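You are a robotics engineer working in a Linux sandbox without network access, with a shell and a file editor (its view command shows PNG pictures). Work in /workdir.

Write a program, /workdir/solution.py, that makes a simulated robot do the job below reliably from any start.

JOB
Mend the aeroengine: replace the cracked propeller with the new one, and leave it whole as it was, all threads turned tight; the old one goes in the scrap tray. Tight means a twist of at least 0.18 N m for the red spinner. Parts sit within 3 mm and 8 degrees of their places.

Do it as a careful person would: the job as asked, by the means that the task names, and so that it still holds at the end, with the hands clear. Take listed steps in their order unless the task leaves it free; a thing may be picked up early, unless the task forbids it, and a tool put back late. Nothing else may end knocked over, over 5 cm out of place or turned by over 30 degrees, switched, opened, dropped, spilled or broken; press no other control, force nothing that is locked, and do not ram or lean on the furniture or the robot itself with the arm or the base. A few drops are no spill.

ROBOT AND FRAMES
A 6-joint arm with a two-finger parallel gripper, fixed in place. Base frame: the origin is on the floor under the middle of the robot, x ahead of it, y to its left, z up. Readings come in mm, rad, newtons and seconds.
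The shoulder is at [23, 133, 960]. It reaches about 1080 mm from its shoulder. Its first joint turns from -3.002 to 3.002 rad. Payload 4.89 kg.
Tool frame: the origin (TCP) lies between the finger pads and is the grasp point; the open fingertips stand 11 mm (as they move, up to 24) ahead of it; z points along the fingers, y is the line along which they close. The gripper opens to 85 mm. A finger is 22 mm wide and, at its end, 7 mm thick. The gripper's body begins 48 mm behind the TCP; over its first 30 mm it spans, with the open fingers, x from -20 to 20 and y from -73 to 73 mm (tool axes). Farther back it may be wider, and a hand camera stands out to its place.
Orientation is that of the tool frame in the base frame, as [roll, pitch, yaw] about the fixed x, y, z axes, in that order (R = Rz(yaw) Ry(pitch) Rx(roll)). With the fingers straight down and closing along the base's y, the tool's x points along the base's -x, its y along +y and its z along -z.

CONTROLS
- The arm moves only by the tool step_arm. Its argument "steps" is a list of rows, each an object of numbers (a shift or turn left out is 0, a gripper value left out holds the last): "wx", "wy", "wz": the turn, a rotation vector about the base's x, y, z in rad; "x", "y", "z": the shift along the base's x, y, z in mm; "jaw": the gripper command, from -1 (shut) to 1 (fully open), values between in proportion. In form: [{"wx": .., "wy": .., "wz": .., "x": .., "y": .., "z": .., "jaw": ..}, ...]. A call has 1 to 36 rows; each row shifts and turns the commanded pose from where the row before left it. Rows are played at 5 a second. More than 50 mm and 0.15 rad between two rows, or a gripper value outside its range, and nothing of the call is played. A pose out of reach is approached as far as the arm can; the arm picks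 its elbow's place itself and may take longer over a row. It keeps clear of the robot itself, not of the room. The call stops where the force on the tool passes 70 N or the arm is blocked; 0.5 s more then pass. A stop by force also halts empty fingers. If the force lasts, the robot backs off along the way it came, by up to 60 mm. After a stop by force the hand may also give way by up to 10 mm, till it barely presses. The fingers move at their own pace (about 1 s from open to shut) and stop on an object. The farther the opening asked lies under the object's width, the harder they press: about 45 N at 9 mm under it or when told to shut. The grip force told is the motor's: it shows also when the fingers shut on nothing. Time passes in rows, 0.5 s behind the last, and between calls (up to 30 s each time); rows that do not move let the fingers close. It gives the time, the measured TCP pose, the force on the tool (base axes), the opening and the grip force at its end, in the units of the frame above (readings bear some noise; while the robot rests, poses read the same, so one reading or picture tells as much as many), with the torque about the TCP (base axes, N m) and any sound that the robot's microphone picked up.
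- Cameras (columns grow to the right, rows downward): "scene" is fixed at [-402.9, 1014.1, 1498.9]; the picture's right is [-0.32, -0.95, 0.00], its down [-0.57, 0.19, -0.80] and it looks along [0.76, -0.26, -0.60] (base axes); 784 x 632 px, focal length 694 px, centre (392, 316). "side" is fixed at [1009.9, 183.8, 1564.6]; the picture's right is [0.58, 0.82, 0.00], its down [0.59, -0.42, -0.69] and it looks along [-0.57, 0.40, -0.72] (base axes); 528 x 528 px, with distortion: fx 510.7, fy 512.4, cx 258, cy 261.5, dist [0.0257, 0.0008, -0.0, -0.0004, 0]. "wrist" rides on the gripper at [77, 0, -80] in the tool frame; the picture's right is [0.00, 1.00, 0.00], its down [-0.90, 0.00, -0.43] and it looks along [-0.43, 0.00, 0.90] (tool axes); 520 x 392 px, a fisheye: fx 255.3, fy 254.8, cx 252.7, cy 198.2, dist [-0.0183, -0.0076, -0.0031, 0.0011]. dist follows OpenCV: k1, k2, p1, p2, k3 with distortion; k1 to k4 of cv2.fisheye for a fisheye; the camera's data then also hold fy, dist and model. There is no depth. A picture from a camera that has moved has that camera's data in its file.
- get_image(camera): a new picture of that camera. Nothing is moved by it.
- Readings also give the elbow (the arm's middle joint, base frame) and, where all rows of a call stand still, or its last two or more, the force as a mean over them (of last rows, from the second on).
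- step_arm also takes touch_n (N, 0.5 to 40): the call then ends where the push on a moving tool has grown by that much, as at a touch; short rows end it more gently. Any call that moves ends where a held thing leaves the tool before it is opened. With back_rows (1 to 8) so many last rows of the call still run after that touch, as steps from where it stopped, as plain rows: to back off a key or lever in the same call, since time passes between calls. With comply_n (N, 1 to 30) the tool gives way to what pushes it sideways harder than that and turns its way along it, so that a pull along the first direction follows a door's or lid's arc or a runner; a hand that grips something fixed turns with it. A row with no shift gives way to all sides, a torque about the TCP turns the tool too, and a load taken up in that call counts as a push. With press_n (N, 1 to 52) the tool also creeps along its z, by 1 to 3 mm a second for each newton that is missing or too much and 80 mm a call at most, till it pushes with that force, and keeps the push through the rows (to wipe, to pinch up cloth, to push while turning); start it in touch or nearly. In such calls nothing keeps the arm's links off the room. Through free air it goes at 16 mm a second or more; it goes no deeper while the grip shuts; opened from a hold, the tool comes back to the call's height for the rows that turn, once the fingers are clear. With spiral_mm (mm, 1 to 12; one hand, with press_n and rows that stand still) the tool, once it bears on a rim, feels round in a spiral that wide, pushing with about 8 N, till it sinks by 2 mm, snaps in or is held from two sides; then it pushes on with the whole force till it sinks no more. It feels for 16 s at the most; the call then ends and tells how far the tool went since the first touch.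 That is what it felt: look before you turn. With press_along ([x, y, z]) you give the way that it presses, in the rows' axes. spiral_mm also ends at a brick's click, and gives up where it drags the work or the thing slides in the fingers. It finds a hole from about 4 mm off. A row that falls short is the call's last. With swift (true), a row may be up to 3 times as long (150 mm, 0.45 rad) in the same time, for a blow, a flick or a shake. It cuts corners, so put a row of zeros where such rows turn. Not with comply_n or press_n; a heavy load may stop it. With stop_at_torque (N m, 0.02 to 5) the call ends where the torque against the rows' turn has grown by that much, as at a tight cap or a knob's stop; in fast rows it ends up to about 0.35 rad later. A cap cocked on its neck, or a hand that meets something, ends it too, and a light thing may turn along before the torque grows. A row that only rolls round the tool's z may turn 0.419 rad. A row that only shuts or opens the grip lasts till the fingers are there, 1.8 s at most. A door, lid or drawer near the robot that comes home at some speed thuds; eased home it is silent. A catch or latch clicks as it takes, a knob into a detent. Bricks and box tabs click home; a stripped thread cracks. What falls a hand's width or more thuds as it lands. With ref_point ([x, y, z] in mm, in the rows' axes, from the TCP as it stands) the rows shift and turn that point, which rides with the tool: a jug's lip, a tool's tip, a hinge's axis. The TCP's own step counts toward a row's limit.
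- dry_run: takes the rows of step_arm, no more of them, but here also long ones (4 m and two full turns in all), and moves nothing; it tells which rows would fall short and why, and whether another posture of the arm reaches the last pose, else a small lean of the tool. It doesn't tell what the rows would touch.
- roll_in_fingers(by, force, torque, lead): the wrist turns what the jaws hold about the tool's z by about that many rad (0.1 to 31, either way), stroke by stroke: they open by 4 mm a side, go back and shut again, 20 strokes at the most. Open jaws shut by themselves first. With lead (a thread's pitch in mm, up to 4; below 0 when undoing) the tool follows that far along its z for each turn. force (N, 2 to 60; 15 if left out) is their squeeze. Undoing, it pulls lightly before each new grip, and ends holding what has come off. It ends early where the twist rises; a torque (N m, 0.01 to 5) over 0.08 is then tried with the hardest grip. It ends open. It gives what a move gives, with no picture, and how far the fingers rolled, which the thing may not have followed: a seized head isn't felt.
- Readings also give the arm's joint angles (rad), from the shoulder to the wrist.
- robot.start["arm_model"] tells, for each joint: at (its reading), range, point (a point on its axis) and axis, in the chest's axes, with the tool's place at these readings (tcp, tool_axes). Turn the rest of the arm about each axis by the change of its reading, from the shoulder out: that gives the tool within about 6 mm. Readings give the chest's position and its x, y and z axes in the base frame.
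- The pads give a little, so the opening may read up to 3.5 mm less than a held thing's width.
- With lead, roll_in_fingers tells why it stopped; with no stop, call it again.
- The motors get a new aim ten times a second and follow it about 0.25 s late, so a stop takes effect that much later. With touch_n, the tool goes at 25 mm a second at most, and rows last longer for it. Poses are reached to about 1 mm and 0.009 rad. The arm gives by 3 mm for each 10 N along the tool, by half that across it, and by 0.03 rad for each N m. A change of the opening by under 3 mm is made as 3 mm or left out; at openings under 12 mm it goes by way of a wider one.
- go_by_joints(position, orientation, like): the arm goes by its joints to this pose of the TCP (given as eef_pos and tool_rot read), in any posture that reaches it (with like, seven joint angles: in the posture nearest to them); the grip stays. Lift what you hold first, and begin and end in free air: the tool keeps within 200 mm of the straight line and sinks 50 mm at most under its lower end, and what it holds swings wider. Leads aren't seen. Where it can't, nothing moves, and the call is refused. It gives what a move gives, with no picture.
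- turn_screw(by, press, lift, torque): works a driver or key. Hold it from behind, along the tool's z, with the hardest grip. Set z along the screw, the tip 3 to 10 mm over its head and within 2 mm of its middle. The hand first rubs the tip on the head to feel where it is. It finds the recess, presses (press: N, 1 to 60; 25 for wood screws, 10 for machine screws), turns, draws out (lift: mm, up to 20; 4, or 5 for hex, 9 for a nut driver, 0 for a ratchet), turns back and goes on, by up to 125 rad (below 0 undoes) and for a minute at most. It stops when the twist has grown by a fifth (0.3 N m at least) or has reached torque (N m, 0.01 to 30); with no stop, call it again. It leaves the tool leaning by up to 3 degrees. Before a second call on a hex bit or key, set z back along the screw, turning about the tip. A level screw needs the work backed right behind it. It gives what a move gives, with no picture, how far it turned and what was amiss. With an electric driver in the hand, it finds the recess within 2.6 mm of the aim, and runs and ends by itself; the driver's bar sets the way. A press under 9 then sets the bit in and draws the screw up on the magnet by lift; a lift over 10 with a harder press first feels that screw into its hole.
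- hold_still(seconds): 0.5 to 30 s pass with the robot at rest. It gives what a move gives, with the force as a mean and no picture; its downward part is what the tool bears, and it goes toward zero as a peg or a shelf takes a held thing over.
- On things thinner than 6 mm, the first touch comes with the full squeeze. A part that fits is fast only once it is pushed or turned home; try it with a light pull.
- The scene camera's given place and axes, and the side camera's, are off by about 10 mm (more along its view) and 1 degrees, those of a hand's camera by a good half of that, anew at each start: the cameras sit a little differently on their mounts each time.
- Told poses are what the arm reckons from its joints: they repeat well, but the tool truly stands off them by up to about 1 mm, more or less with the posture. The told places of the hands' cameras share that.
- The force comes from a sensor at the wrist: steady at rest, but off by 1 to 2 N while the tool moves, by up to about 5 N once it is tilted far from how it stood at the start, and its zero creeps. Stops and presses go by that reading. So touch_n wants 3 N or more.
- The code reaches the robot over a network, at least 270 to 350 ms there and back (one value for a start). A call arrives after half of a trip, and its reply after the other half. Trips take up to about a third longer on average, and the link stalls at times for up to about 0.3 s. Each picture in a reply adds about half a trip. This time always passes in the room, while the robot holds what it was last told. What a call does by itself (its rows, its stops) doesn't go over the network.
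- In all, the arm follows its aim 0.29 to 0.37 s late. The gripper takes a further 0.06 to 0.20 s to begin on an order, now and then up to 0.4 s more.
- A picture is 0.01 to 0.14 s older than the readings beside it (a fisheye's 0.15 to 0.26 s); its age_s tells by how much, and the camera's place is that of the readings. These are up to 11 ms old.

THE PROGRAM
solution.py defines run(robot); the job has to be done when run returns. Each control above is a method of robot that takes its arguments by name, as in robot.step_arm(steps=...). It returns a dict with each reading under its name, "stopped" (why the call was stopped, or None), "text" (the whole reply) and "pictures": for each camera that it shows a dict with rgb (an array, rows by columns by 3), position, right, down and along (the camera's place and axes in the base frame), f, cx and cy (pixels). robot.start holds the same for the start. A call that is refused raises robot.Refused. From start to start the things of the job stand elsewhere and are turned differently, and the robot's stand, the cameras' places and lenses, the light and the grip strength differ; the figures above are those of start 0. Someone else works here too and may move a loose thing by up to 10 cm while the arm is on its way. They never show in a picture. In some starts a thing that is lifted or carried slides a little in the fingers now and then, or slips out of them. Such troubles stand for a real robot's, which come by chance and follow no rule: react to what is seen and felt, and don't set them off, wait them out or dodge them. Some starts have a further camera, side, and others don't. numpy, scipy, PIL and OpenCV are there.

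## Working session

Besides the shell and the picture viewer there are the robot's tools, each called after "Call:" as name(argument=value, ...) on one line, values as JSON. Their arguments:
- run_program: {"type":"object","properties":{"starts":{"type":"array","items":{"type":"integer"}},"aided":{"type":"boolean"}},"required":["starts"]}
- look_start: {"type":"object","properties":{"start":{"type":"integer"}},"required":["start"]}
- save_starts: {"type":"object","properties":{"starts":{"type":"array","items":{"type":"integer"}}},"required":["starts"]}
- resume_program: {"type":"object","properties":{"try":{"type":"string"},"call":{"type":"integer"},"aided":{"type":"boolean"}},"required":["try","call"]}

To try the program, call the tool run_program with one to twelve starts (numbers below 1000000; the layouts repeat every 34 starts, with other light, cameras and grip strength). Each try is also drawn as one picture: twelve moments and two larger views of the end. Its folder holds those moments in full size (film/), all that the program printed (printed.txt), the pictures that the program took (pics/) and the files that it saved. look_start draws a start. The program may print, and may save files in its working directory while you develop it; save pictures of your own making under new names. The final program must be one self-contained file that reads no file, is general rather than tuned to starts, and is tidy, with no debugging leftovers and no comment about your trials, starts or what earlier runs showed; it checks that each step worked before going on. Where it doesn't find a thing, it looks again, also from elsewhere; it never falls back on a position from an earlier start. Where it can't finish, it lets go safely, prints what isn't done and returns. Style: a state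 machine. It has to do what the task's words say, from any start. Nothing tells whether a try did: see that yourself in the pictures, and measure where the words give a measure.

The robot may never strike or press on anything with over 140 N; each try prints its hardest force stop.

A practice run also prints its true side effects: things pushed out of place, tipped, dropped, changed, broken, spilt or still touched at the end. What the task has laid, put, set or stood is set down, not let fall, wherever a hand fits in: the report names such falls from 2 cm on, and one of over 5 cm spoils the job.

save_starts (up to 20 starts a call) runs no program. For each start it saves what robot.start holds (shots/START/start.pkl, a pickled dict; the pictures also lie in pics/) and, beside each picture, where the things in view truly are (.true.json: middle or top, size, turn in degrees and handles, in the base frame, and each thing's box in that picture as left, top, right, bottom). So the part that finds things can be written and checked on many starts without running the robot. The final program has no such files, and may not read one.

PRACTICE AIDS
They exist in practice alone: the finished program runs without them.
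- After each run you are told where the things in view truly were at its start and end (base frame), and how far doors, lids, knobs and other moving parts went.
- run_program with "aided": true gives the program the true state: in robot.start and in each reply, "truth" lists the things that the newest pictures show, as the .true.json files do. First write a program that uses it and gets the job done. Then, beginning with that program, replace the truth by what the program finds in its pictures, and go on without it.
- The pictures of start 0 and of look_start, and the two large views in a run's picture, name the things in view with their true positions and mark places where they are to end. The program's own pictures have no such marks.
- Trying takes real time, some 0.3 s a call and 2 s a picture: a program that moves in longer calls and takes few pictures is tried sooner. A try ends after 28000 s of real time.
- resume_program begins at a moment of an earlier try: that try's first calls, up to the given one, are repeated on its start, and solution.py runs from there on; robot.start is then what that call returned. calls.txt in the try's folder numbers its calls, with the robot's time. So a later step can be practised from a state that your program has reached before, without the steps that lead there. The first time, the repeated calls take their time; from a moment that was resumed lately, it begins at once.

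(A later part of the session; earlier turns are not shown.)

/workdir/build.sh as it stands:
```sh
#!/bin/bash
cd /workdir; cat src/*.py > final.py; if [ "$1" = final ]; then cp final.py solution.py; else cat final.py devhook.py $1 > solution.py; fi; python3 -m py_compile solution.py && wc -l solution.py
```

Call:
run_program(starts=[2052,145,146], aided=true)

```text
start 2052: the program ran to its end; ended at 818 s after 349 calls; force stops 0; side effects: none; picture: runs/064_start2052/film.png
truly, at the start (base frame, mm): model aeroengine middle [452.0, 661.0, 850.0], turned -64.0 degrees; new propeller middle [355.0, 754.0, 796.0], turned 43.0 degrees; hub plate middle [451.0, 661.0, 895.0], turned -64.0 degrees; red spinner middle [451.0, 661.0, 918.0], turned -64.0 degrees; cracked propeller middle [451.0, 661.0, 884.0], turned -64.0 degrees; scrap tray top [658.0, 428.0, 793.0], turned -47.0 degrees; teal project board middle [508.0, 589.0, 784.0], turned -47.0 degrees; scrap tray middle [658.0, 428.0, 801.0], turned -47.0 degrees
truly, at the end (base frame, mm): model aeroengine middle [452.0, 661.0, 850.0], turned -64.0 degrees; new propeller middle [451.0, 661.0, 884.0], turned 116.0 degrees; hub plate middle [451.0, 661.0, 895.0], turned -77.0 degrees; red spinner middle [451.0, 661.0, 918.0], turned 83.0 degrees; cracked propeller middle [659.0, 426.0, 800.0], turned -137.0 degrees; scrap tray top [658.0, 428.0, 793.0], turned -47.0 degrees; scrap tray middle [658.0, 428.0, 801.0], turned -47.0 degrees; teal project board middle [508.0, 589.0, 784.0], turned -47.0 degrees; pencil middle [725.0, 690.0, 784.0], turned 43.0 degrees; magnifying glass middle [848.0, 637.0, 789.0], turned 25.0 degrees; steel parts dish middle [636.0, 771.0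, 801.0], turned -45.0 degrees
truly, parts that move: timer dial turns from 0 (shut) to 355 (open) degrees: 0 at the start, 0 to 0 on the way, 0 at the end; right mouse button turns from 0 (shut) to 2 (open) degrees: -0 at the start, -0 to -0 on the way, -0 at the end; left mouse button turns from 0 (shut) to 2 (open) degrees: -0 at the start, -0 to -0 on the way, -0 at the end; scroll wheel turns from 0 (shut) to 360 (open) degrees: 0 at the start, 0 to 0 on the way, 0 at the end; nipper handle turns from 0 (shut) to 18 (open) degrees: -0 at the start, -0 to -0 on the way, -0 at the end; turntable switch turns from 0 (shut) to 24 (open) degrees: -0 at the start, -0 to -0 on the way, -0 at the end; tweezer leg turns from 0 (shut) to 6 (open) degrees: -0 at the start, -0 to -0 on the way, -0 at the end
dragged hub plate
Done: the new propeller is on, the spinner bore 0.33 N m, the old one is in the tray.

start 145: the program ran to its end; ended at 638 s after 204 calls; force stops 0; side effects: none; picture: runs/064_start145/film.png
truly, at the start (base frame, mm): model aeroengine middle [566.0, 660.0, 850.0], turned -102.0 degrees; new propeller middle [406.0, 754.0, 796.0], turned 32.0 degrees; hub plate middle [565.0, 661.0, 895.0], turned -102.0 degrees; red spinner middle [565.0, 661.0, 918.0], turned -102.0 degrees; cracked propeller middle [565.0, 661.0, 884.0], turned -102.0 degrees; scrap tray top [750.0, 482.0, 793.0], turned -43.0 degrees
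truly, at the end (base frame, mm): model aeroengine middle [566.0, 660.0, 850.0], turned -102.0 degrees; new propeller middle [565.0, 661.0, 884.0], turned 78.0 degrees; hub plate middle [564.0, 661.0, 895.0], turned -103.0 degrees; red spinner middle [565.0, 661.0, 918.0], turned 42.0 degrees; cracked propeller middle [752.0, 483.0, 800.0], turned -133.0 degrees; scrap tray top [750.0, 482.0, 793.0], turned -43.0 degrees; scrap tray middle [750.0, 482.0, 801.0], turned -43.0 degrees; teal project board middle [590.0, 633.0, 784.0], turned -43.0 degrees; pencil middle [795.0, 760.0, 784.0], turned 43.0 degrees; magnifying glass middle [919.0, 707.0, 789.0], turned 25.0 degrees; steel parts dish middle [707.0, 841.0, 801.0], turned -45.0 degrees
truly, parts that move: timer dial turns from 0 (shut) to 355 (open) degrees: 0 at the start, 0 to 0 on the way, 0 at the end; right mouse button turns from 0 (shut) to 2 (open) degrees: -0 at the start, -0 to -0 on the way, -0 at the end; scroll wheel turns from 0 (shut) to 360 (open) degrees: 0 at the start, 0 to 0 on the way, 0 at the end; left mouse button turns from 0 (shut) to 2 (open) degrees: -0 at the start, -0 to -0 on the way, -0 at the end; tweezer leg turns from 0 (shut) to 6 (open) degrees: -0 at the start, -0 to -0 on the way, -0 at the end
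dragged hub plate
Done: the new propeller is on, the spinner bore 0.31 N m, the old one is in the tray.

start 146: the program ran to its end; ended at 606 s after 202 calls; force stops 0; side effects: none; picture: runs/064_start146/film.png
truly, at the start (base frame, mm): model aeroengine middle [618.0, 570.0, 850.0], turned -13.0 degrees; new propeller middle [528.0, 768.0, 796.0], turned 55.0 degrees; hub plate middle [618.0, 568.0, 895.0], turned -13.0 degrees; red spinner middle [618.0, 568.0, 918.0], turned -13.0 degrees; cracked propeller middle [618.0, 568.0, 884.0], turned -13.0 degrees; scrap tray top [765.0, 457.0, 793.0], turned -46.0 degrees
truly, at the end (base frame, mm): model aeroengine middle [618.0, 570.0, 850.0], turned -13.0 degrees; new propeller middle [618.0, 569.0, 884.0], turned -13.0 degrees; hub plate middle [618.0, 569.0, 895.0], turned 6.0 degrees; red spinner middle [618.0, 569.0, 918.0], turned 109.0 degrees; cracked propeller middle [767.0, 456.0, 800.0], turned 44.0 degrees; scrap tray top [765.0, 457.0, 793.0], turned -46.0 degrees; scrap tray middle [765.0, 457.0, 801.0], turned -46.0 degrees; teal project board middle [612.0, 616.0, 784.0], turned -46.0 degrees; pencil middle [831.0, 725.0, 784.0], turned 43.0 degrees; magnifying glass middle [955.0, 672.0, 789.0], turned 25.0 degrees; steel parts dish middle [742.0, 806.0, 801.0], turned -45.0 degrees
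truly, parts that move: timer dial turns from 0 (shut) to 355 (open) degrees: 0 at the start, 0 to 0 on the way, 0 at the end; right mouse button turns from 0 (shut) to 2 (open) degrees: -0 at the start, -0 to -0 on the way, -0 at the end; scroll wheel turns from 0 (shut) to 360 (open) degrees: 0 at the start, 0 to 0 on the way, 0 at the end; left mouse button turns from 0 (shut) to 2 (open) degrees: -0 at the start, -0 to -0 on the way, -0 at the end; nipper handle turns from 0 (shut) to 18 (open) degrees: -0 at the start, -0 to -0 on the way, -0 at the end
dragged hub plate
Done: the new propeller is on, the spinner bore 0.42 N m, the old one is in the tray.
```

```bash
cd /workdir && for s in 2052 145 146; do f=runs/064_start$s/log.txt; n=$(grep -n "== drag" $f | head -1 | cut -d: -f1); echo "--- $s"; sed -n "$((n)),$((n+24))p" $f | grep "hub plate\|press_n\|touch_n" | cut -c1-150 | head -9; grep -c "DROP\|SOUND" $f; done; ./build.sh final; awk 'length>120' solution.py; grep -c "truth\|open(\|pickle" solution.py; python3 -c "import solution"; cp solution.py sol_065.py
```

```text
--- 2052
  431 #171    dragging hub plate -> S(P[378.9 808.6 824.6][-154.2  -23.5   -5.5] o0)  (1.0s)
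  441 #177    find_loose hub plate -> P[379.6 811.  793.1][  0.    0.  -63.8] q1.00 (0.0s)
  441 #177    dragging hub plate -> S(P[379.5 807.4 824.6][-154.2  -23.5   -5.5] o0)  (1.0s)
  450 #181      step_arm {'touch_n': 5} [379.9 807.4 832.9] gap 0.0 23.9 F [-1.3, -0.5, -0.5] Mz -0.07  
  453 #182      step_arm {'touch_n': 4.0} [379.9 807.1 821.9] gap 0.0 23.6 F [-1.5, -0.8, 0.1] Mz -0.06  stopped in row 9: the force on the tool chang
  455 #183      step_arm {'press_n': 6, 'press_along': [0, 0, -1]} [399.8 812.3 821.9] gap 0.0 24.3 F [-4.1, -1.9, 6.7] Mz -0.08  
  460 #185      step_arm {'touch_n': 7} [379.9 790.2 878.2] gap 0.0 24.4 F [-1.1, -0.1, -1.5] Mz -0.06  
  460 #186       TRUTH hub plate [398. 817. 793.] -64.0 0
  460 #186    find_loose hub plate -> P[398.  816.1 793.1][  0.    0.  -63.8] q0.98 (0.0s)
0
--- 145
  366 #120    dragging hub plate -> S(P[617.3 510.3 825.1][ 154.2  -23.5 -154.5] o0)  (1.4s)
  374 #124    find_loose hub plate -> P[615.2 513.9 793.6][   0.     0.  -101.3] q1.00 (0.0s)
  374 #124    dragging hub plate -> S(P[616.4 510.6 825.1][ 154.2  -23.5 -154.5] o0)  (1.2s)
  384 #128      step_arm {'touch_n': 5} [615.7 510.1 832.9] gap 0.0 32.0 F [0.2, -0.5, 1.3] Mz 0.01  
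  387 #129      step_arm {'touch_n': 4.0} [616.2 510.1 822.3] gap 0.0 32.2 F [-0.1, -0.2, 2.2] Mz 0.03  stopped in row 9: the force on the tool change
  390 #130      step_arm {'press_n': 6, 'press_along': [0, 0, -1]} [590.7 493.1 823.2] gap 0.0 31.8 F [3.4, 1.9, 6.1] Mz -0.01  
  395 #132      step_arm {'touch_n': 7} [616.5 479.4 881.9] gap 0.0 32.2 F [-0.4, -0.1, 0.5] Mz 0.01  
  395 #133       TRUTH hub plate [592. 499. 793.] -102.0 0
  395 #133    find_loose hub plate -> P[591.9 499.2 793.6][   0.     0.  -101.3] q1.00 (0.0s)
0
--- 146
  352 #122    dragging hub plate -> S(P[526.8 659.2 825.2][-154.2   23.5 -134.5] o0)  (1.3s)
  360 #127    find_loose hub plate -> P[529.7 656.8 793.7][  0.   0. -67.] q1.00 (0.0s)
  360 #127    dragging hub plate -> S(P[527.4 659.5 825.2][-154.2   23.5 -134.5] o0)  (1.2s)
  365 #128      step_arm {'touch_n': 5} [527.7 659.7 833.1] gap 0.0 27.3 F [0.2, 1.1, -2.0] Mz -0.05  
  368 #129      step_arm {'touch_n': 4.0} [527.4 659.7 822.8] gap 0.0 27.0 F [0.0, 1.2, -1.3] Mz -0.07  stopped in row 9: the force on the tool change
  371 #130      step_arm {'press_n': 6, 'press_along': [0, 0, -1]} [468.9 667.2 821.3] gap 0.0 27.6 F [5.4, 1.6, 6.1] Mz -0.03  
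  377 #132      step_arm {'touch_n': 7} [436.4 669.1 877.6] gap 0.0 27.6 F [0.3, 1.3, -2.4] Mz -0.08  
  377 #133       TRUTH hub plate [473. 662. 793.] -48.0 0
  377 #133    find_loose hub plate -> P[473.3 662.  793.7][  0.   0. -67.] q1.00 (0.0s)
0
1741 solution.py
0
```

Call:
run_program(starts=[2054,2055,2056,2057,2058,2059,2060,2061,2062,2063,2082,2086], aided=false)

```text
start 2054: the program ran to its end; ended at 710 s after 261 calls; force stops 0; side effects: none; picture: runs/065_start2054/film.png
truly, at the start (base frame, mm): model aeroengine middle [594.0, 677.0, 850.0], turned -31.0 degrees; new propeller middle [430.0, 744.0, 796.0], turned -157.0 degrees; hub plate middle [593.0, 676.0, 895.0], turned -31.0 degrees; red spinner middle [593.0, 676.0, 918.0], turned -31.0 degrees; cracked propeller middle [593.0, 676.0, 884.0], turned -31.0 degrees; scrap tray top [699.0, 534.0, 793.0], turned -45.0 degrees
truly, at the end (base frame, mm): model aeroengine middle [594.0, 678.0, 850.0], turned -32.0 degrees; new propeller middle [593.0, 676.0, 884.0], turned 148.0 degrees; hub plate middle [593.0, 677.0, 895.0], turned -13.0 degrees; red spinner middle [593.0, 676.0, 918.0], turned 82.0 degrees; cracked propeller middle [701.0, 533.0, 800.0], turned 45.0 degrees; scrap tray top [699.0, 534.0, 793.0], turned -45.0 degrees; scrap tray middle [699.0, 534.0, 801.0], turned -45.0 degrees; teal project board middle [542.0, 689.0, 784.0], turned -45.0 degrees; pencil middle [760.0, 796.0, 784.0], turned 43.0 degrees; magnifying glass middle [884.0, 743.0, 789.0], turned 25.0 degrees; steel parts dish middle [671.0, 877.0, 801.0], turned -45.0 degrees
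truly, parts that move: timer dial turns from 0 (shut) to 355 (open) degrees: 0 at the start, 0 to 0 on the way, 0 at the end; right mouse button turns from 0 (shut) to 2 (open) degrees: -0 at the start, -0 to -0 on the way, -0 at the end; scroll wheel turns from 0 (shut) to 360 (open) degrees: 0 at the start, 0 to 0 on the way, 0 at the end; left mouse button turns from 0 (shut) to 2 (open) degrees: -0 at the start, -0 to -0 on the way, -0 at the end
Trouble in grasp: the part slipped out of the fingers.
Done: the new propeller is on, the spinner bore 0.32 N m, the old one is in the tray.

start 2055: the program ran to its end; ended at 658 s after 222 calls; force stops 0; side effects: none; picture: runs/065_start2055/film.png
truly, at the start (base frame, mm): model aeroengine middle [724.0, 587.0, 850.0], turned -54.0 degrees; new propeller middle [469.0, 747.0, 796.0], turned -132.0 degrees; hub plate middle [723.0, 586.0, 895.0], turned -54.0 degrees; red spinner middle [723.0, 586.0, 918.0], turned -54.0 degrees; cracked propeller middle [723.0, 586.0, 884.0], turned -54.0 degrees; scrap tray top [830.0, 467.0, 793.0], turned -45.0 degrees
truly, at the end (base frame, mm): model aeroengine middle [724.0, 587.0, 850.0], turned -55.0 degrees; new propeller middle [723.0, 587.0, 884.0], turned -55.0 degrees; hub plate middle [723.0, 587.0, 895.0], turned -55.0 degrees; red spinner middle [723.0, 586.0, 918.0], turned 54.0 degrees; cracked propeller middle [832.0, 466.0, 800.0], turned 45.0 degrees; scrap tray top [830.0, 467.0, 793.0], turned -45.0 degrees; scrap tray middle [830.0, 467.0, 801.0], turned -45.0 degrees; teal project board middle [674.0, 622.0, 784.0], turned -45.0 degrees; pencil middle [902.0, 725.0, 784.0], turned 43.0 degrees; magnifying glass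 middle [1025.0, 672.0, 789.0], turned 25.0 degrees; steel parts dish middle [813.0, 806.0, 801.0], turned -45.0 degrees
truly, parts that move: timer dial turns from 0 (shut) to 355 (open) degrees: 0 at the start, 0 to 0 on the way, 0 at the end; right mouse button turns from 0 (shut) to 2 (open) degrees: -0 at the start, -0 to -0 on the way, -0 at the end; left mouse button turns from 0 (shut) to 2 (open) degrees: -0 at the start, -0 to -0 on the way, -0 at the end; scroll wheel turns from 0 (shut) to 360 (open) degrees: 0 at the start, 0 to 0 on the way, 0 at the end
Done: the new propeller is on, the spinner bore 0.33 N m, the old one is in the tray.

start 2056: the program ran to its end; ended at 624 s after 200 calls; force stops 0; side effects: none; picture: runs/065_start2056/film.png
truly, at the start (base frame, mm): model aeroengine middle [583.0, 633.0, 850.0], turned -57.0 degrees; new propeller middle [478.0, 809.0, 796.0], turned 97.0 degrees; hub plate middle [582.0, 632.0, 895.0], turned -57.0 degrees; red spinner middle [582.0, 632.0, 918.0], turned -57.0 degrees; cracked propeller middle [582.0, 632.0, 884.0], turned -57.0 degrees; scrap tray top [783.0, 471.0, 793.0], turned -43.0 degrees
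truly, at the end (base frame, mm): model aeroengine middle [583.0, 633.0, 850.0], turned -57.0 degrees; new propeller middle [582.0, 633.0, 884.0], turned 123.0 degrees; hub plate middle [582.0, 632.0, 895.0], turned -58.0 degrees; red spinner middle [582.0, 633.0, 918.0], turned 89.0 degrees; cracked propeller middle [786.0, 470.0, 800.0], turned -133.0 degrees; scrap tray top [783.0, 471.0, 793.0], turned -43.0 degrees; scrap tray middle [783.0, 471.0, 801.0], turned -43.0 degrees; teal project board middle [622.0, 621.0, 784.0], turned -43.0 degrees; pencil middle [795.0, 760.0, 784.0], turned 43.0 degrees; magnifying glass middle [919.0, 707.0, 789.0], turned 25.0 degrees; steel parts dish middle [707.0, 841.0, 801.0], turned -45.0 degrees
truly, parts that move: timer dial turns from 0 (shut) to 355 (open) degrees: 0 at the start, 0 to 0 on the way, 0 at the end; right mouse button turns from 0 (shut) to 2 (open) degrees: -0 at the start, -0 to -0 on the way, -0 at the end; left mouse button turns from 0 (shut) to 2 (open) degrees: -0 at the start, -0 to -0 on the way, -0 at the end; parts case lid turns from 0 (shut) to 115 (open) degrees: -0 at the start, -0 to -0 on the way, -0 at the end; tweezer leg turns from 0 (shut) to 6 (open) degrees: -0 at the start, -0 to -0 on the way, -0 at the end; scroll wheel turns from 0 (shut) to 360 (open) degrees: 0 at the start, 0 to 0 on the way, 0 at the end
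Done: the new propeller is on, the spinner bore 0.32 N m, the old one is in the tray.

start 2057: the program ran to its end; ended at 828 s after 331 calls; force stops 0; side effects: none; picture: runs/065_start2057/film.png
truly, at the start (base frame, mm): model aeroengine middle [578.0, 537.0, 850.0], turned -30.0 degrees; new propeller middle [400.0, 637.0, 796.0], turned -113.0 degrees; hub plate middle [577.0, 536.0, 895.0], turned -30.0 degrees; red spinner middle [577.0, 536.0, 918.0], turned -30.0 degrees; cracked propeller middle [577.0, 536.0, 884.0], turned -30.0 degrees; scrap tray top [689.0, 398.0, 793.0], turned -46.0 degrees; teal project board middle [537.0, 557.0, 784.0], turned -46.0 degrees
truly, at the end (base frame, mm): model aeroengine middle [578.0, 537.0, 850.0], turned -30.0 degrees; new propeller middle [578.0, 536.0, 884.0], turned -30.0 degrees; hub plate middle [577.0, 536.0, 895.0], turned -30.0 degrees; red spinner middle [577.0, 536.0, 918.0], turned 83.0 degrees; cracked propeller middle [691.0, 396.0, 800.0], turned 44.0 degrees; scrap tray top [689.0, 398.0, 793.0], turned -46.0 degrees; scrap tray middle [689.0, 398.0, 801.0], turned -46.0 degrees; teal project board middle [537.0, 558.0, 784.0], turned -46.0 degrees; pencil middle [760.0, 654.0, 784.0], turned 43.0 degrees; magnifying glass middle [884.0, 601.0, 789.0], turned 25.0 degrees; steel parts dish middle [672.0, 735.0, 801.0], turned -45.0 degrees
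truly, parts that move: timer dial turns from 0 (shut) to 355 (open) degrees: 0 at the start, 0 to 0 on the way, 0 at the end; right mouse button turns from 0 (shut) to 2 (open) degrees: -0 at the start, -0 to -0 on the way, -0 at the end; left mouse button turns from 0 (shut) to 2 (open) degrees: -0 at the start, -0 to -0 on the way, -0 at the end; scroll wheel turns from 0 (shut) to 360 (open) degrees: 0 at the start, 0 to 0 on the way, 0 at the end; nipper handle turns from 0 (shut) to 18 (open) degrees: -0 at the start, -0 to -0 on the way, -0 at the end; tweezer leg turns from 0 (shut) to 6 (open) degrees: -0 at the start, -0 to -0 on the way, -0 at the end
Trouble in grasp: the fingers missed the new propeller.
Done: the new propeller is on, the spinner bore 0.31 N m, the old one is in the tray.

start 2058: the program ran to its end; ended at 673 s after 244 calls; force stops 0; side effects: none; picture: runs/065_start2058/film.png
truly, at the start (base frame, mm): model aeroengine middle [593.0, 530.0, 850.0], turned -16.0 degrees; new propeller middle [503.0, 742.0, 796.0], turned -110.0 degrees; hub plate middle [593.0, 529.0, 895.0], turned -16.0 degrees; red spinner middle [593.0, 529.0, 918.0], turned -16.0 degrees; cracked propeller middle [593.0, 529.0, 884.0], turned -16.0 degrees; scrap tray top [770.0, 383.0, 793.0], turned -47.0 degrees; scrap tray middle [770.0, 383.0, 801.0], turned -47.0 degrees
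truly, at the end (base frame, mm): model aeroengine middle [593.0, 531.0, 850.0], turned -16.0 degrees; new propeller middle [592.0, 530.0, 884.0], turned 163.0 degrees; hub plate middle [592.0, 530.0, 895.0], turned -20.0 degrees; red spinner middle [592.0, 530.0, 918.0], turned 88.0 degrees; cracked propeller middle [772.0, 382.0, 800.0], turned 43.0 degrees; scrap tray top [770.0, 384.0, 793.0], turned -47.0 degrees; scrap tray middle [770.0, 384.0, 801.0], turned -47.0 degrees; teal project board middle [619.0, 544.0, 784.0], turned -47.0 degrees; pencil middle [831.0, 654.0, 784.0], turned 43.0 degrees; magnifying glass middle [955.0, 601.0, 789.0], turned 25.0 degrees; steel parts dish middle [742.0, 735.0, 801.0], turned -45.0 degrees
truly, parts that move: timer dial turns from 0 (shut) to 355 (open) degrees: 0 at the start, 0 to 0 on the way, 0 at the end; right mouse button turns from 0 (shut) to 2 (open) degrees: -0 at the start, -0 to -0 on the way, -0 at the end; scroll wheel turns from 0 (shut) to 360 (open) degrees: 0 at the start, 0 to 0 on the way, 0 at the end; left mouse button turns from 0 (shut) to 2 (open) degrees: -0 at the start, -0 to -0 on the way, -0 at the end; tweezer leg turns from 0 (shut) to 6 (open) degrees: -0 at the start, -0 to -0 on the way, -0 at the end
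Done: the new propeller is on, the spinner bore 0.35 N m, the old one is in the tray.

start 2059: the program ran to its end; ended at 652 s after 215 calls; force stops 0; side effects: none; picture: runs/065_start2059/film.png
truly, at the start (base frame, mm): model aeroengine middle [644.0, 611.0, 850.0], turned -97.0 degrees; new propeller middle [453.0, 747.0, 793.0], turned -138.0 degrees; hub plate middle [643.0, 611.0, 895.0], turned -97.0 degrees; red spinner middle [643.0, 611.0, 918.0], turned -97.0 degrees; cracked propeller middle [643.0, 611.0, 884.0], turned -97.0 degrees; scrap tray top [823.0, 406.0, 793.0], turned -46.0 degrees
truly, at the end (base frame, mm): model aeroengine middle [644.0, 611.0, 850.0], turned -97.0 degrees; new propeller middle [642.0, 611.0, 884.0], turned -97.0 degrees; hub plate middle [642.0, 611.0, 895.0], turned -97.0 degrees; red spinner middle [642.0, 611.0, 918.0], turned 51.0 degrees; cracked propeller middle [826.0, 405.0, 800.0], turned -136.0 degrees; scrap tray top [823.0, 406.0, 793.0], turned -46.0 degrees; scrap tray middle [823.0, 406.0, 801.0], turned -46.0 degrees; teal project board middle [670.0, 565.0, 784.0], turned -46.0 degrees; pencil middle [866.0, 690.0, 784.0], turned 43.0 degrees; magnifying glass middle [990.0, 637.0, 789.0], turned 25.0 degrees; steel parts dish middle [778.0, 771.0, 801.0], turned -45.0 degrees
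truly, parts that move: timer dial turns from 0 (shut) to 355 (open) degrees: 0 at the start, 0 to 0 on the way, 0 at the end; right mouse button turns from 0 (shut) to 2 (open) degrees: -0 at the start, -0 to -0 on the way, -0 at the end; scroll wheel turns from 0 (shut) to 360 (open) degrees: 0 at the start, 0 to 0 on the way, 0 at the end; left mouse button turns from 0 (shut) to 2 (open) degrees: -0 at the start, -0 to -0 on the way, -0 at the end; turntable switch turns from 0 (shut) to 24 (open) degrees: -0 at the start, -0 to -0 on the way, -0 at the end
Done: the new propeller is on, the spinner bore 0.36 N m, the old one is in the tray.

start 2060: the program ran to its end; ended at 602 s after 195 calls; force stops 0; side effects: none; picture: runs/065_start2060/film.png
truly, at the start (base frame, mm): model aeroengine middle [647.0, 624.0, 850.0], turned -60.0 degrees; new propeller middle [482.0, 726.0, 796.0], turned 78.0 degrees; hub plate middle [645.0, 623.0, 895.0], turned -60.0 degrees; red spinner middle [645.0, 623.0, 918.0], turned -60.0 degrees; cracked propeller middle [645.0, 623.0, 884.0], turned -60.0 degrees; scrap tray top [756.0, 471.0, 793.0], turned -46.0 degrees
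truly, at the end (base frame, mm): model aeroengine middle [646.0, 624.0, 850.0], turned -60.0 degrees; new propeller middle [645.0, 623.0, 884.0], turned 120.0 degrees; hub plate middle [645.0, 623.0, 895.0], turned -61.0 degrees; red spinner middle [645.0, 623.0, 918.0], turned 117.0 degrees; cracked propeller middle [757.0, 471.0, 800.0], turned -134.0 degrees; scrap tray top [756.0, 471.0, 793.0], turned -46.0 degrees; scrap tray middle [756.0, 471.0, 801.0], turned -46.0 degrees; teal project board middle [602.0, 628.0, 784.0], turned -46.0 degrees; pencil middle [795.0, 760.0, 784.0], turned 43.0 degrees; magnifying glass middle [919.0, 707.0, 789.0], turned 25.0 degrees; steel parts dish middle [707.0, 842.0, 801.0], turned -45.0 degrees
truly, parts that move: timer dial turns from 0 (shut) to 355 (open) degrees: 0 at the start, 0 to 0 on the way, 0 at the end; right mouse button turns from 0 (shut) to 2 (open) degrees: -0 at the start, -0 to -0 on the way, -0 at the end; scroll wheel turns from 0 (shut) to 360 (open) degrees: 0 at the start, 0 to 0 on the way, 0 at the end; left mouse button turns from 0 (shut) to 2 (open) degrees: -0 at the start, -0 to -0 on the way, -0 at the end
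Done: the new propeller is on, the spinner bore 0.34 N m, the old one is in the tray.

start 2061: the program ran to its end; ended at 597 s after 192 calls; force stops 0; side effects: none; picture: runs/065_start2061/film.png
truly, at the start (base frame, mm): model aeroengine middle [470.0, 608.0, 850.0], turned -88.0 degrees; new propeller middle [352.0, 712.0, 796.0], turned 30.0 degrees; hub plate middle [469.0, 608.0, 895.0], turned -88.0 degrees; red spinner middle [469.0, 608.0, 918.0], turned -88.0 degrees; cracked propeller middle [469.0, 608.0, 884.0], turned -88.0 degrees; scrap tray top [652.0, 426.0, 793.0], turned -46.0 degrees
truly, at the end (base frame, mm): model aeroengine middle [470.0, 608.0, 850.0], turned -88.0 degrees; new propeller middle [468.0, 608.0, 884.0], turned 92.0 degrees; hub plate middle [468.0, 608.0, 895.0], turned -88.0 degrees; red spinner middle [468.0, 608.0, 918.0], turned 62.0 degrees; cracked propeller middle [653.0, 425.0, 800.0], turned -135.0 degrees; scrap tray top [652.0, 426.0, 793.0], turned -46.0 degrees; scrap tray middle [652.0, 426.0, 801.0], turned -46.0 degrees; teal project board middle [498.0, 583.0, 784.0], turned -46.0 degrees; pencil middle [725.0, 689.0, 784.0], turned 43.0 degrees; magnifying glass middle [849.0, 636.0, 789.0], turned 25.0 degrees; steel parts dish middle [636.0, 771.0, 801.0], turned -45.0 degrees
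truly, parts that move: timer dial turns from 0 (shut) to 355 (open) degrees: 0 at the start, 0 to 0 on the way, 0 at the end; right mouse button turns from 0 (shut) to 2 (open) degrees: -0 at the start, -0 to -0 on the way, -0 at the end; scroll wheel turns from 0 (shut) to 360 (open) degrees: 0 at the start, 0 to 0 on the way, 0 at the end; left mouse button turns from 0 (shut) to 2 (open) degrees: -0 at the start, -0 to -0 on the way, -0 at the end; nipper handle turns from 0 (shut) to 18 (open) degrees: -0 at the start, -0 to -0 on the way, -0 at the end; tweezer leg turns from 0 (shut) to 6 (open) degrees: -0 at the start, -0 to -0 on the way, -0 at the end
Done: the new propeller is on, the spinner bore 0.32 N m, the old one is in the tray.

start 2062: the program ran to its end; ended at 764 s after 272 calls; force stops 0; side effects: none; picture: runs/065_start2062/film.png
truly, at the start (base frame, mm): model aeroengine middle [666.0, 631.0, 850.0], turned -57.0 degrees; new propeller middle [594.0, 750.0, 796.0], turned 48.0 degrees; hub plate middle [665.0, 631.0, 895.0], turned -57.0 degrees; red spinner middle [665.0, 631.0, 918.0], turned -57.0 degrees; cracked propeller middle [665.0, 631.0, 884.0], turned -57.0 degrees; scrap tray top [821.0, 459.0, 793.0], turned -45.0 degrees; scrap tray middle [821.0, 459.0, 801.0], turned -45.0 degrees
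truly, at the end (base frame, mm): model aeroengine middle [666.0, 631.0, 850.0], turned -57.0 degrees; new propeller middle [665.0, 631.0, 884.0], turned 123.0 degrees; hub plate middle [665.0, 631.0, 895.0], turned -57.0 degrees; red spinner middle [665.0, 631.0, 918.0], turned 78.0 degrees; cracked propeller middle [823.0, 458.0, 800.0], turned -135.0 degrees; scrap tray top [821.0, 459.0, 793.0], turned -45.0 degrees; scrap tray middle [821.0, 459.0, 801.0], turned -45.0 degrees; teal project board middle [666.0, 615.0, 784.0], turned -45.0 degrees; pencil middle [902.0, 725.0, 784.0], turned 43.0 degrees; magnifying glass middle [1025.0, 672.0, 789.0], turned 25.0 degrees; steel parts dish middle [813.0, 806.0, 801.0], turned -45.0 degrees
truly, parts that move: timer dial turns from 0 (shut) to 355 (open) degrees: 0 at the start, 0 to 0 on the way, 0 at the end; right mouse button turns from 0 (shut) to 2 (open) degrees: -0 at the start, -0 to -0 on the way, -0 at the end; scroll wheel turns from 0 (shut) to 360 (open) degrees: 0 at the start, 0 to 0 on the way, 0 at the end; left mouse button turns from 0 (shut) to 2 (open) degrees: -0 at the start, -0 to -0 on the way, -0 at the end
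Done: the new propeller is on, the spinner bore 0.30 N m, the old one is in the tray.

start 2063: the program ran to its end; ended at 748 s after 272 calls; force stops 0; side effects: none; picture: runs/065_start2063/film.png
truly, at the start (base frame, mm): model aeroengine middle [614.0, 579.0, 850.0], turned -53.0 degrees; new propeller middle [530.0, 676.0, 796.0], turned 40.0 degrees; hub plate middle [613.0, 578.0, 895.0], turned -53.0 degrees; red spinner middle [613.0, 578.0, 918.0], turned -53.0 degrees; cracked propeller middle [613.0, 578.0, 884.0], turned -53.0 degrees; scrap tray top [813.0, 418.0, 793.0], turned -44.0 degrees
truly, at the end (base frame, mm): model aeroengine middle [614.0, 579.0, 850.0], turned -53.0 degrees; new propeller middle [613.0, 578.0, 884.0], turned -55.0 degrees; hub plate middle [612.0, 578.0, 895.0], turned -54.0 degrees; red spinner middle [613.0, 578.0, 918.0], turned 75.0 degrees; cracked propeller middle [812.0, 413.0, 800.0], turned 46.0 degrees; scrap tray top [813.0, 418.0, 793.0], turned -44.0 degrees; scrap tray middle [813.0, 418.0, 801.0], turned -44.0 degrees; teal project board middle [654.0, 570.0, 784.0], turned -44.0 degrees; pencil middle [866.0, 690.0, 784.0], turned 43.0 degrees; magnifying glass middle [990.0, 637.0, 789.0], turned 25.0 degrees; steel parts dish middle [778.0, 771.0, 801.0], turned -45.0 degrees
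truly, parts that move: timer dial turns from 0 (shut) to 355 (open) degrees: 0 at the start, 0 to 0 on the way, 0 at the end; right mouse button turns from 0 (shut) to 2 (open) degrees: -0 at the start, -0 to -0 on the way, -0 at the end; left mouse button turns from 0 (shut) to 2 (open) degrees: -0 at the start, -0 to -0 on the way, -0 at the end; scroll wheel turns from 0 (shut) to 360 (open) degrees: 0 at the start, 0 to 0 on the way, 0 at the end
Done: the new propeller is on, the spinner bore 0.38 N m, the old one is in the tray.

start 2082: the program ran to its end; ended at 740 s after 257 calls; force stops 0; side effects: none; picture: runs/065_start2082/film.png
truly, at the start (base frame, mm): model aeroengine middle [510.0, 694.0, 850.0], turned -29.0 degrees; new propeller middle [314.0, 807.0, 796.0], turned -136.0 degrees; hub plate middle [509.0, 692.0, 895.0], turned -29.0 degrees; red spinner middle [509.0, 692.0, 918.0], turned -29.0 degrees; cracked propeller middle [509.0, 692.0, 884.0], turned -29.0 degrees; scrap tray top [670.0, 505.0, 793.0], turned -45.0 degrees; scrap tray middle [670.0, 505.0, 801.0], turned -45.0 degrees
truly, at the end (base frame, mm): model aeroengine middle [510.0, 694.0, 850.0], turned -29.0 degrees; new propeller middle [509.0, 692.0, 884.0], turned -29.0 degrees; hub plate middle [510.0, 693.0, 895.0], turned -29.0 degrees; red spinner middle [509.0, 692.0, 918.0], turned 102.0 degrees; cracked propeller middle [671.0, 503.0, 800.0], turned 45.0 degrees; scrap tray top [670.0, 505.0, 793.0], turned -45.0 degrees; scrap tray middle [670.0, 505.0, 801.0], turned -45.0 degrees; teal project board middle [514.0, 660.0, 784.0], turned -45.0 degrees; pencil middle [725.0, 760.0, 784.0], turned 43.0 degrees; magnifying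 glass middle [849.0, 707.0, 789.0], turned 25.0 degrees; steel parts dish middle [636.0, 841.0, 801.0], turned -45.0 degrees
truly, parts that move: timer dial turns from 0 (shut) to 355 (open) degrees: 0 at the start, 0 to 0 on the way, 0 at the end; right mouse button turns from 0 (shut) to 2 (open) degrees: -0 at the start, -0 to -0 on the way, -0 at the end; left mouse button turns from 0 (shut) to 2 (open) degrees: -0 at the start, -0 to -0 on the way, -0 at the end; scroll wheel turns from 0 (shut) to 360 (open) degrees: 0 at the start, 0 to 0 on the way, 0 at the end
Trouble in grasp: the part slipped out of the fingers.
Done: the new propeller is on, the spinner bore 0.31 N m, the old one is in the tray.

start 2086: the program ran to its end; ended at 698 s after 242 calls; force stops 0; side effects: none; picture: runs/065_start2086/film.png
truly, at the start (base frame, mm): model aeroengine middle [453.0, 661.0, 850.0], turned -64.0 degrees; new propeller middle [355.0, 754.0, 796.0], turned 43.0 degrees; hub plate middle [451.0, 661.0, 895.0], turned -64.0 degrees; red spinner middle [451.0, 661.0, 918.0], turned -64.0 degrees; cracked propeller middle [451.0, 661.0, 884.0], turned -64.0 degrees; scrap tray top [658.0, 428.0, 793.0], turned -47.0 degrees
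truly, at the end (base frame, mm): model aeroengine middle [452.0, 661.0, 850.0], turned -64.0 degrees; new propeller middle [451.0, 660.0, 884.0], turned 116.0 degrees; hub plate middle [451.0, 661.0, 895.0], turned -63.0 degrees; red spinner middle [451.0, 661.0, 918.0], turned 63.0 degrees; cracked propeller middle [660.0, 427.0, 800.0], turned -137.0 degrees; scrap tray top [658.0, 428.0, 793.0], turned -47.0 degrees; scrap tray middle [658.0, 428.0, 801.0], turned -47.0 degrees; teal project board middle [508.0, 589.0, 784.0], turned -47.0 degrees; pencil middle [725.0, 689.0, 784.0], turned 43.0 degrees; magnifying glass middle [849.0, 636.0, 789.0], turned 25.0 degrees; steel parts dish middle [636.0, 771.0, 801.0], turned -45.0 degrees
truly, parts that move: timer dial turns from 0 (shut) to 355 (open) degrees: 0 at the start, 0 to 0 on the way, 0 at the end; right mouse button turns from 0 (shut) to 2 (open) degrees: -0 at the start, -0 to -0 on the way, -0 at the end; left mouse button turns from 0 (shut) to 2 (open) degrees: -0 at the start, -0 to -0 on the way, -0 at the end; scroll wheel turns from 0 (shut) to 360 (open) degrees: 0 at the start, 0 to 0 on the way, 0 at the end; nipper handle turns from 0 (shut) to 18 (open) degrees: -0 at the start, -0 to -0 on the way, -0 at the end; tweezer leg turns from 0 (shut) to 6 (open) degrees: -0 at the start, -0 to -0 on the way, -0 at the end
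Done: the new propeller is on, the spinner bore 0.35 N m, the old one is in the tray.
```

```bash
cd /workdir && cmp solution.py sol_065.py && wc -l solution.py && ls runs | tail -15 && sed -n 1,60p solution.py
```

```text
1741 solution.py
064_start145
064_start146
064_start2052
065_start2054
065_start2055
065_start2056
065_start2057
065_start2058
065_start2059
065_start2060
065_start2061
065_start2062
065_start2063
065_start2082
065_start2086
"""Replaces the cracked propeller of a model aeroengine.

The hand camera finds the things by colour and fits their outlines; it is calibrated on the spot against the mat
and the engine. A state machine takes spinner, hub plate and cracked propeller off, lays the propeller in the scrap
tray, and mounts the new propeller, the plate and the spinner. Lengths are in mm, angles in rad.
"""
from dataclasses import dataclass
from functools import lru_cache
from itertools import islice, product

import cv2
import numpy as np
from scipy.ndimage import gaussian_filter, maximum_filter
from scipy.spatial.transform import Rotation


class Trouble(Exception):
    """A step did not work; the job looks again and goes on from what it finds."""


def cheapest(options):
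    """The second of each pair (cost, option), in the order of the costs."""
    return [option for _, option in sorted(options, key=lambda pair: pair[0])]


# ---------------------------------------------------------------- geometry

UP = np.array([0.0, 0.0, 1.0])


def unit(v):
    v = np.asarray(v, float)
    return v / np.linalg.norm(v, axis=-1, keepdims=True)


def turn(rotvec):
    return Rotation.from_rotvec(rotvec).as_matrix()


def about_z(angle):
    return turn([0.0, 0.0, angle])


def angle_of(axes):
    return Rotation.from_matrix(axes).as_rotvec()


def tipping(start, end):
    """The shortest turn that takes one direction into another."""
    axis = np.cross(start, end)
    size = np.linalg.norm(axis)
    return axis / max(size, 1e-9) * np.arctan2(size, start @ end)


def wrap(angle, period=2 * np.pi):
    return (angle + period / 2) % period - period / 2


class Pose:
    def __init__(self, place, axes=None):
```

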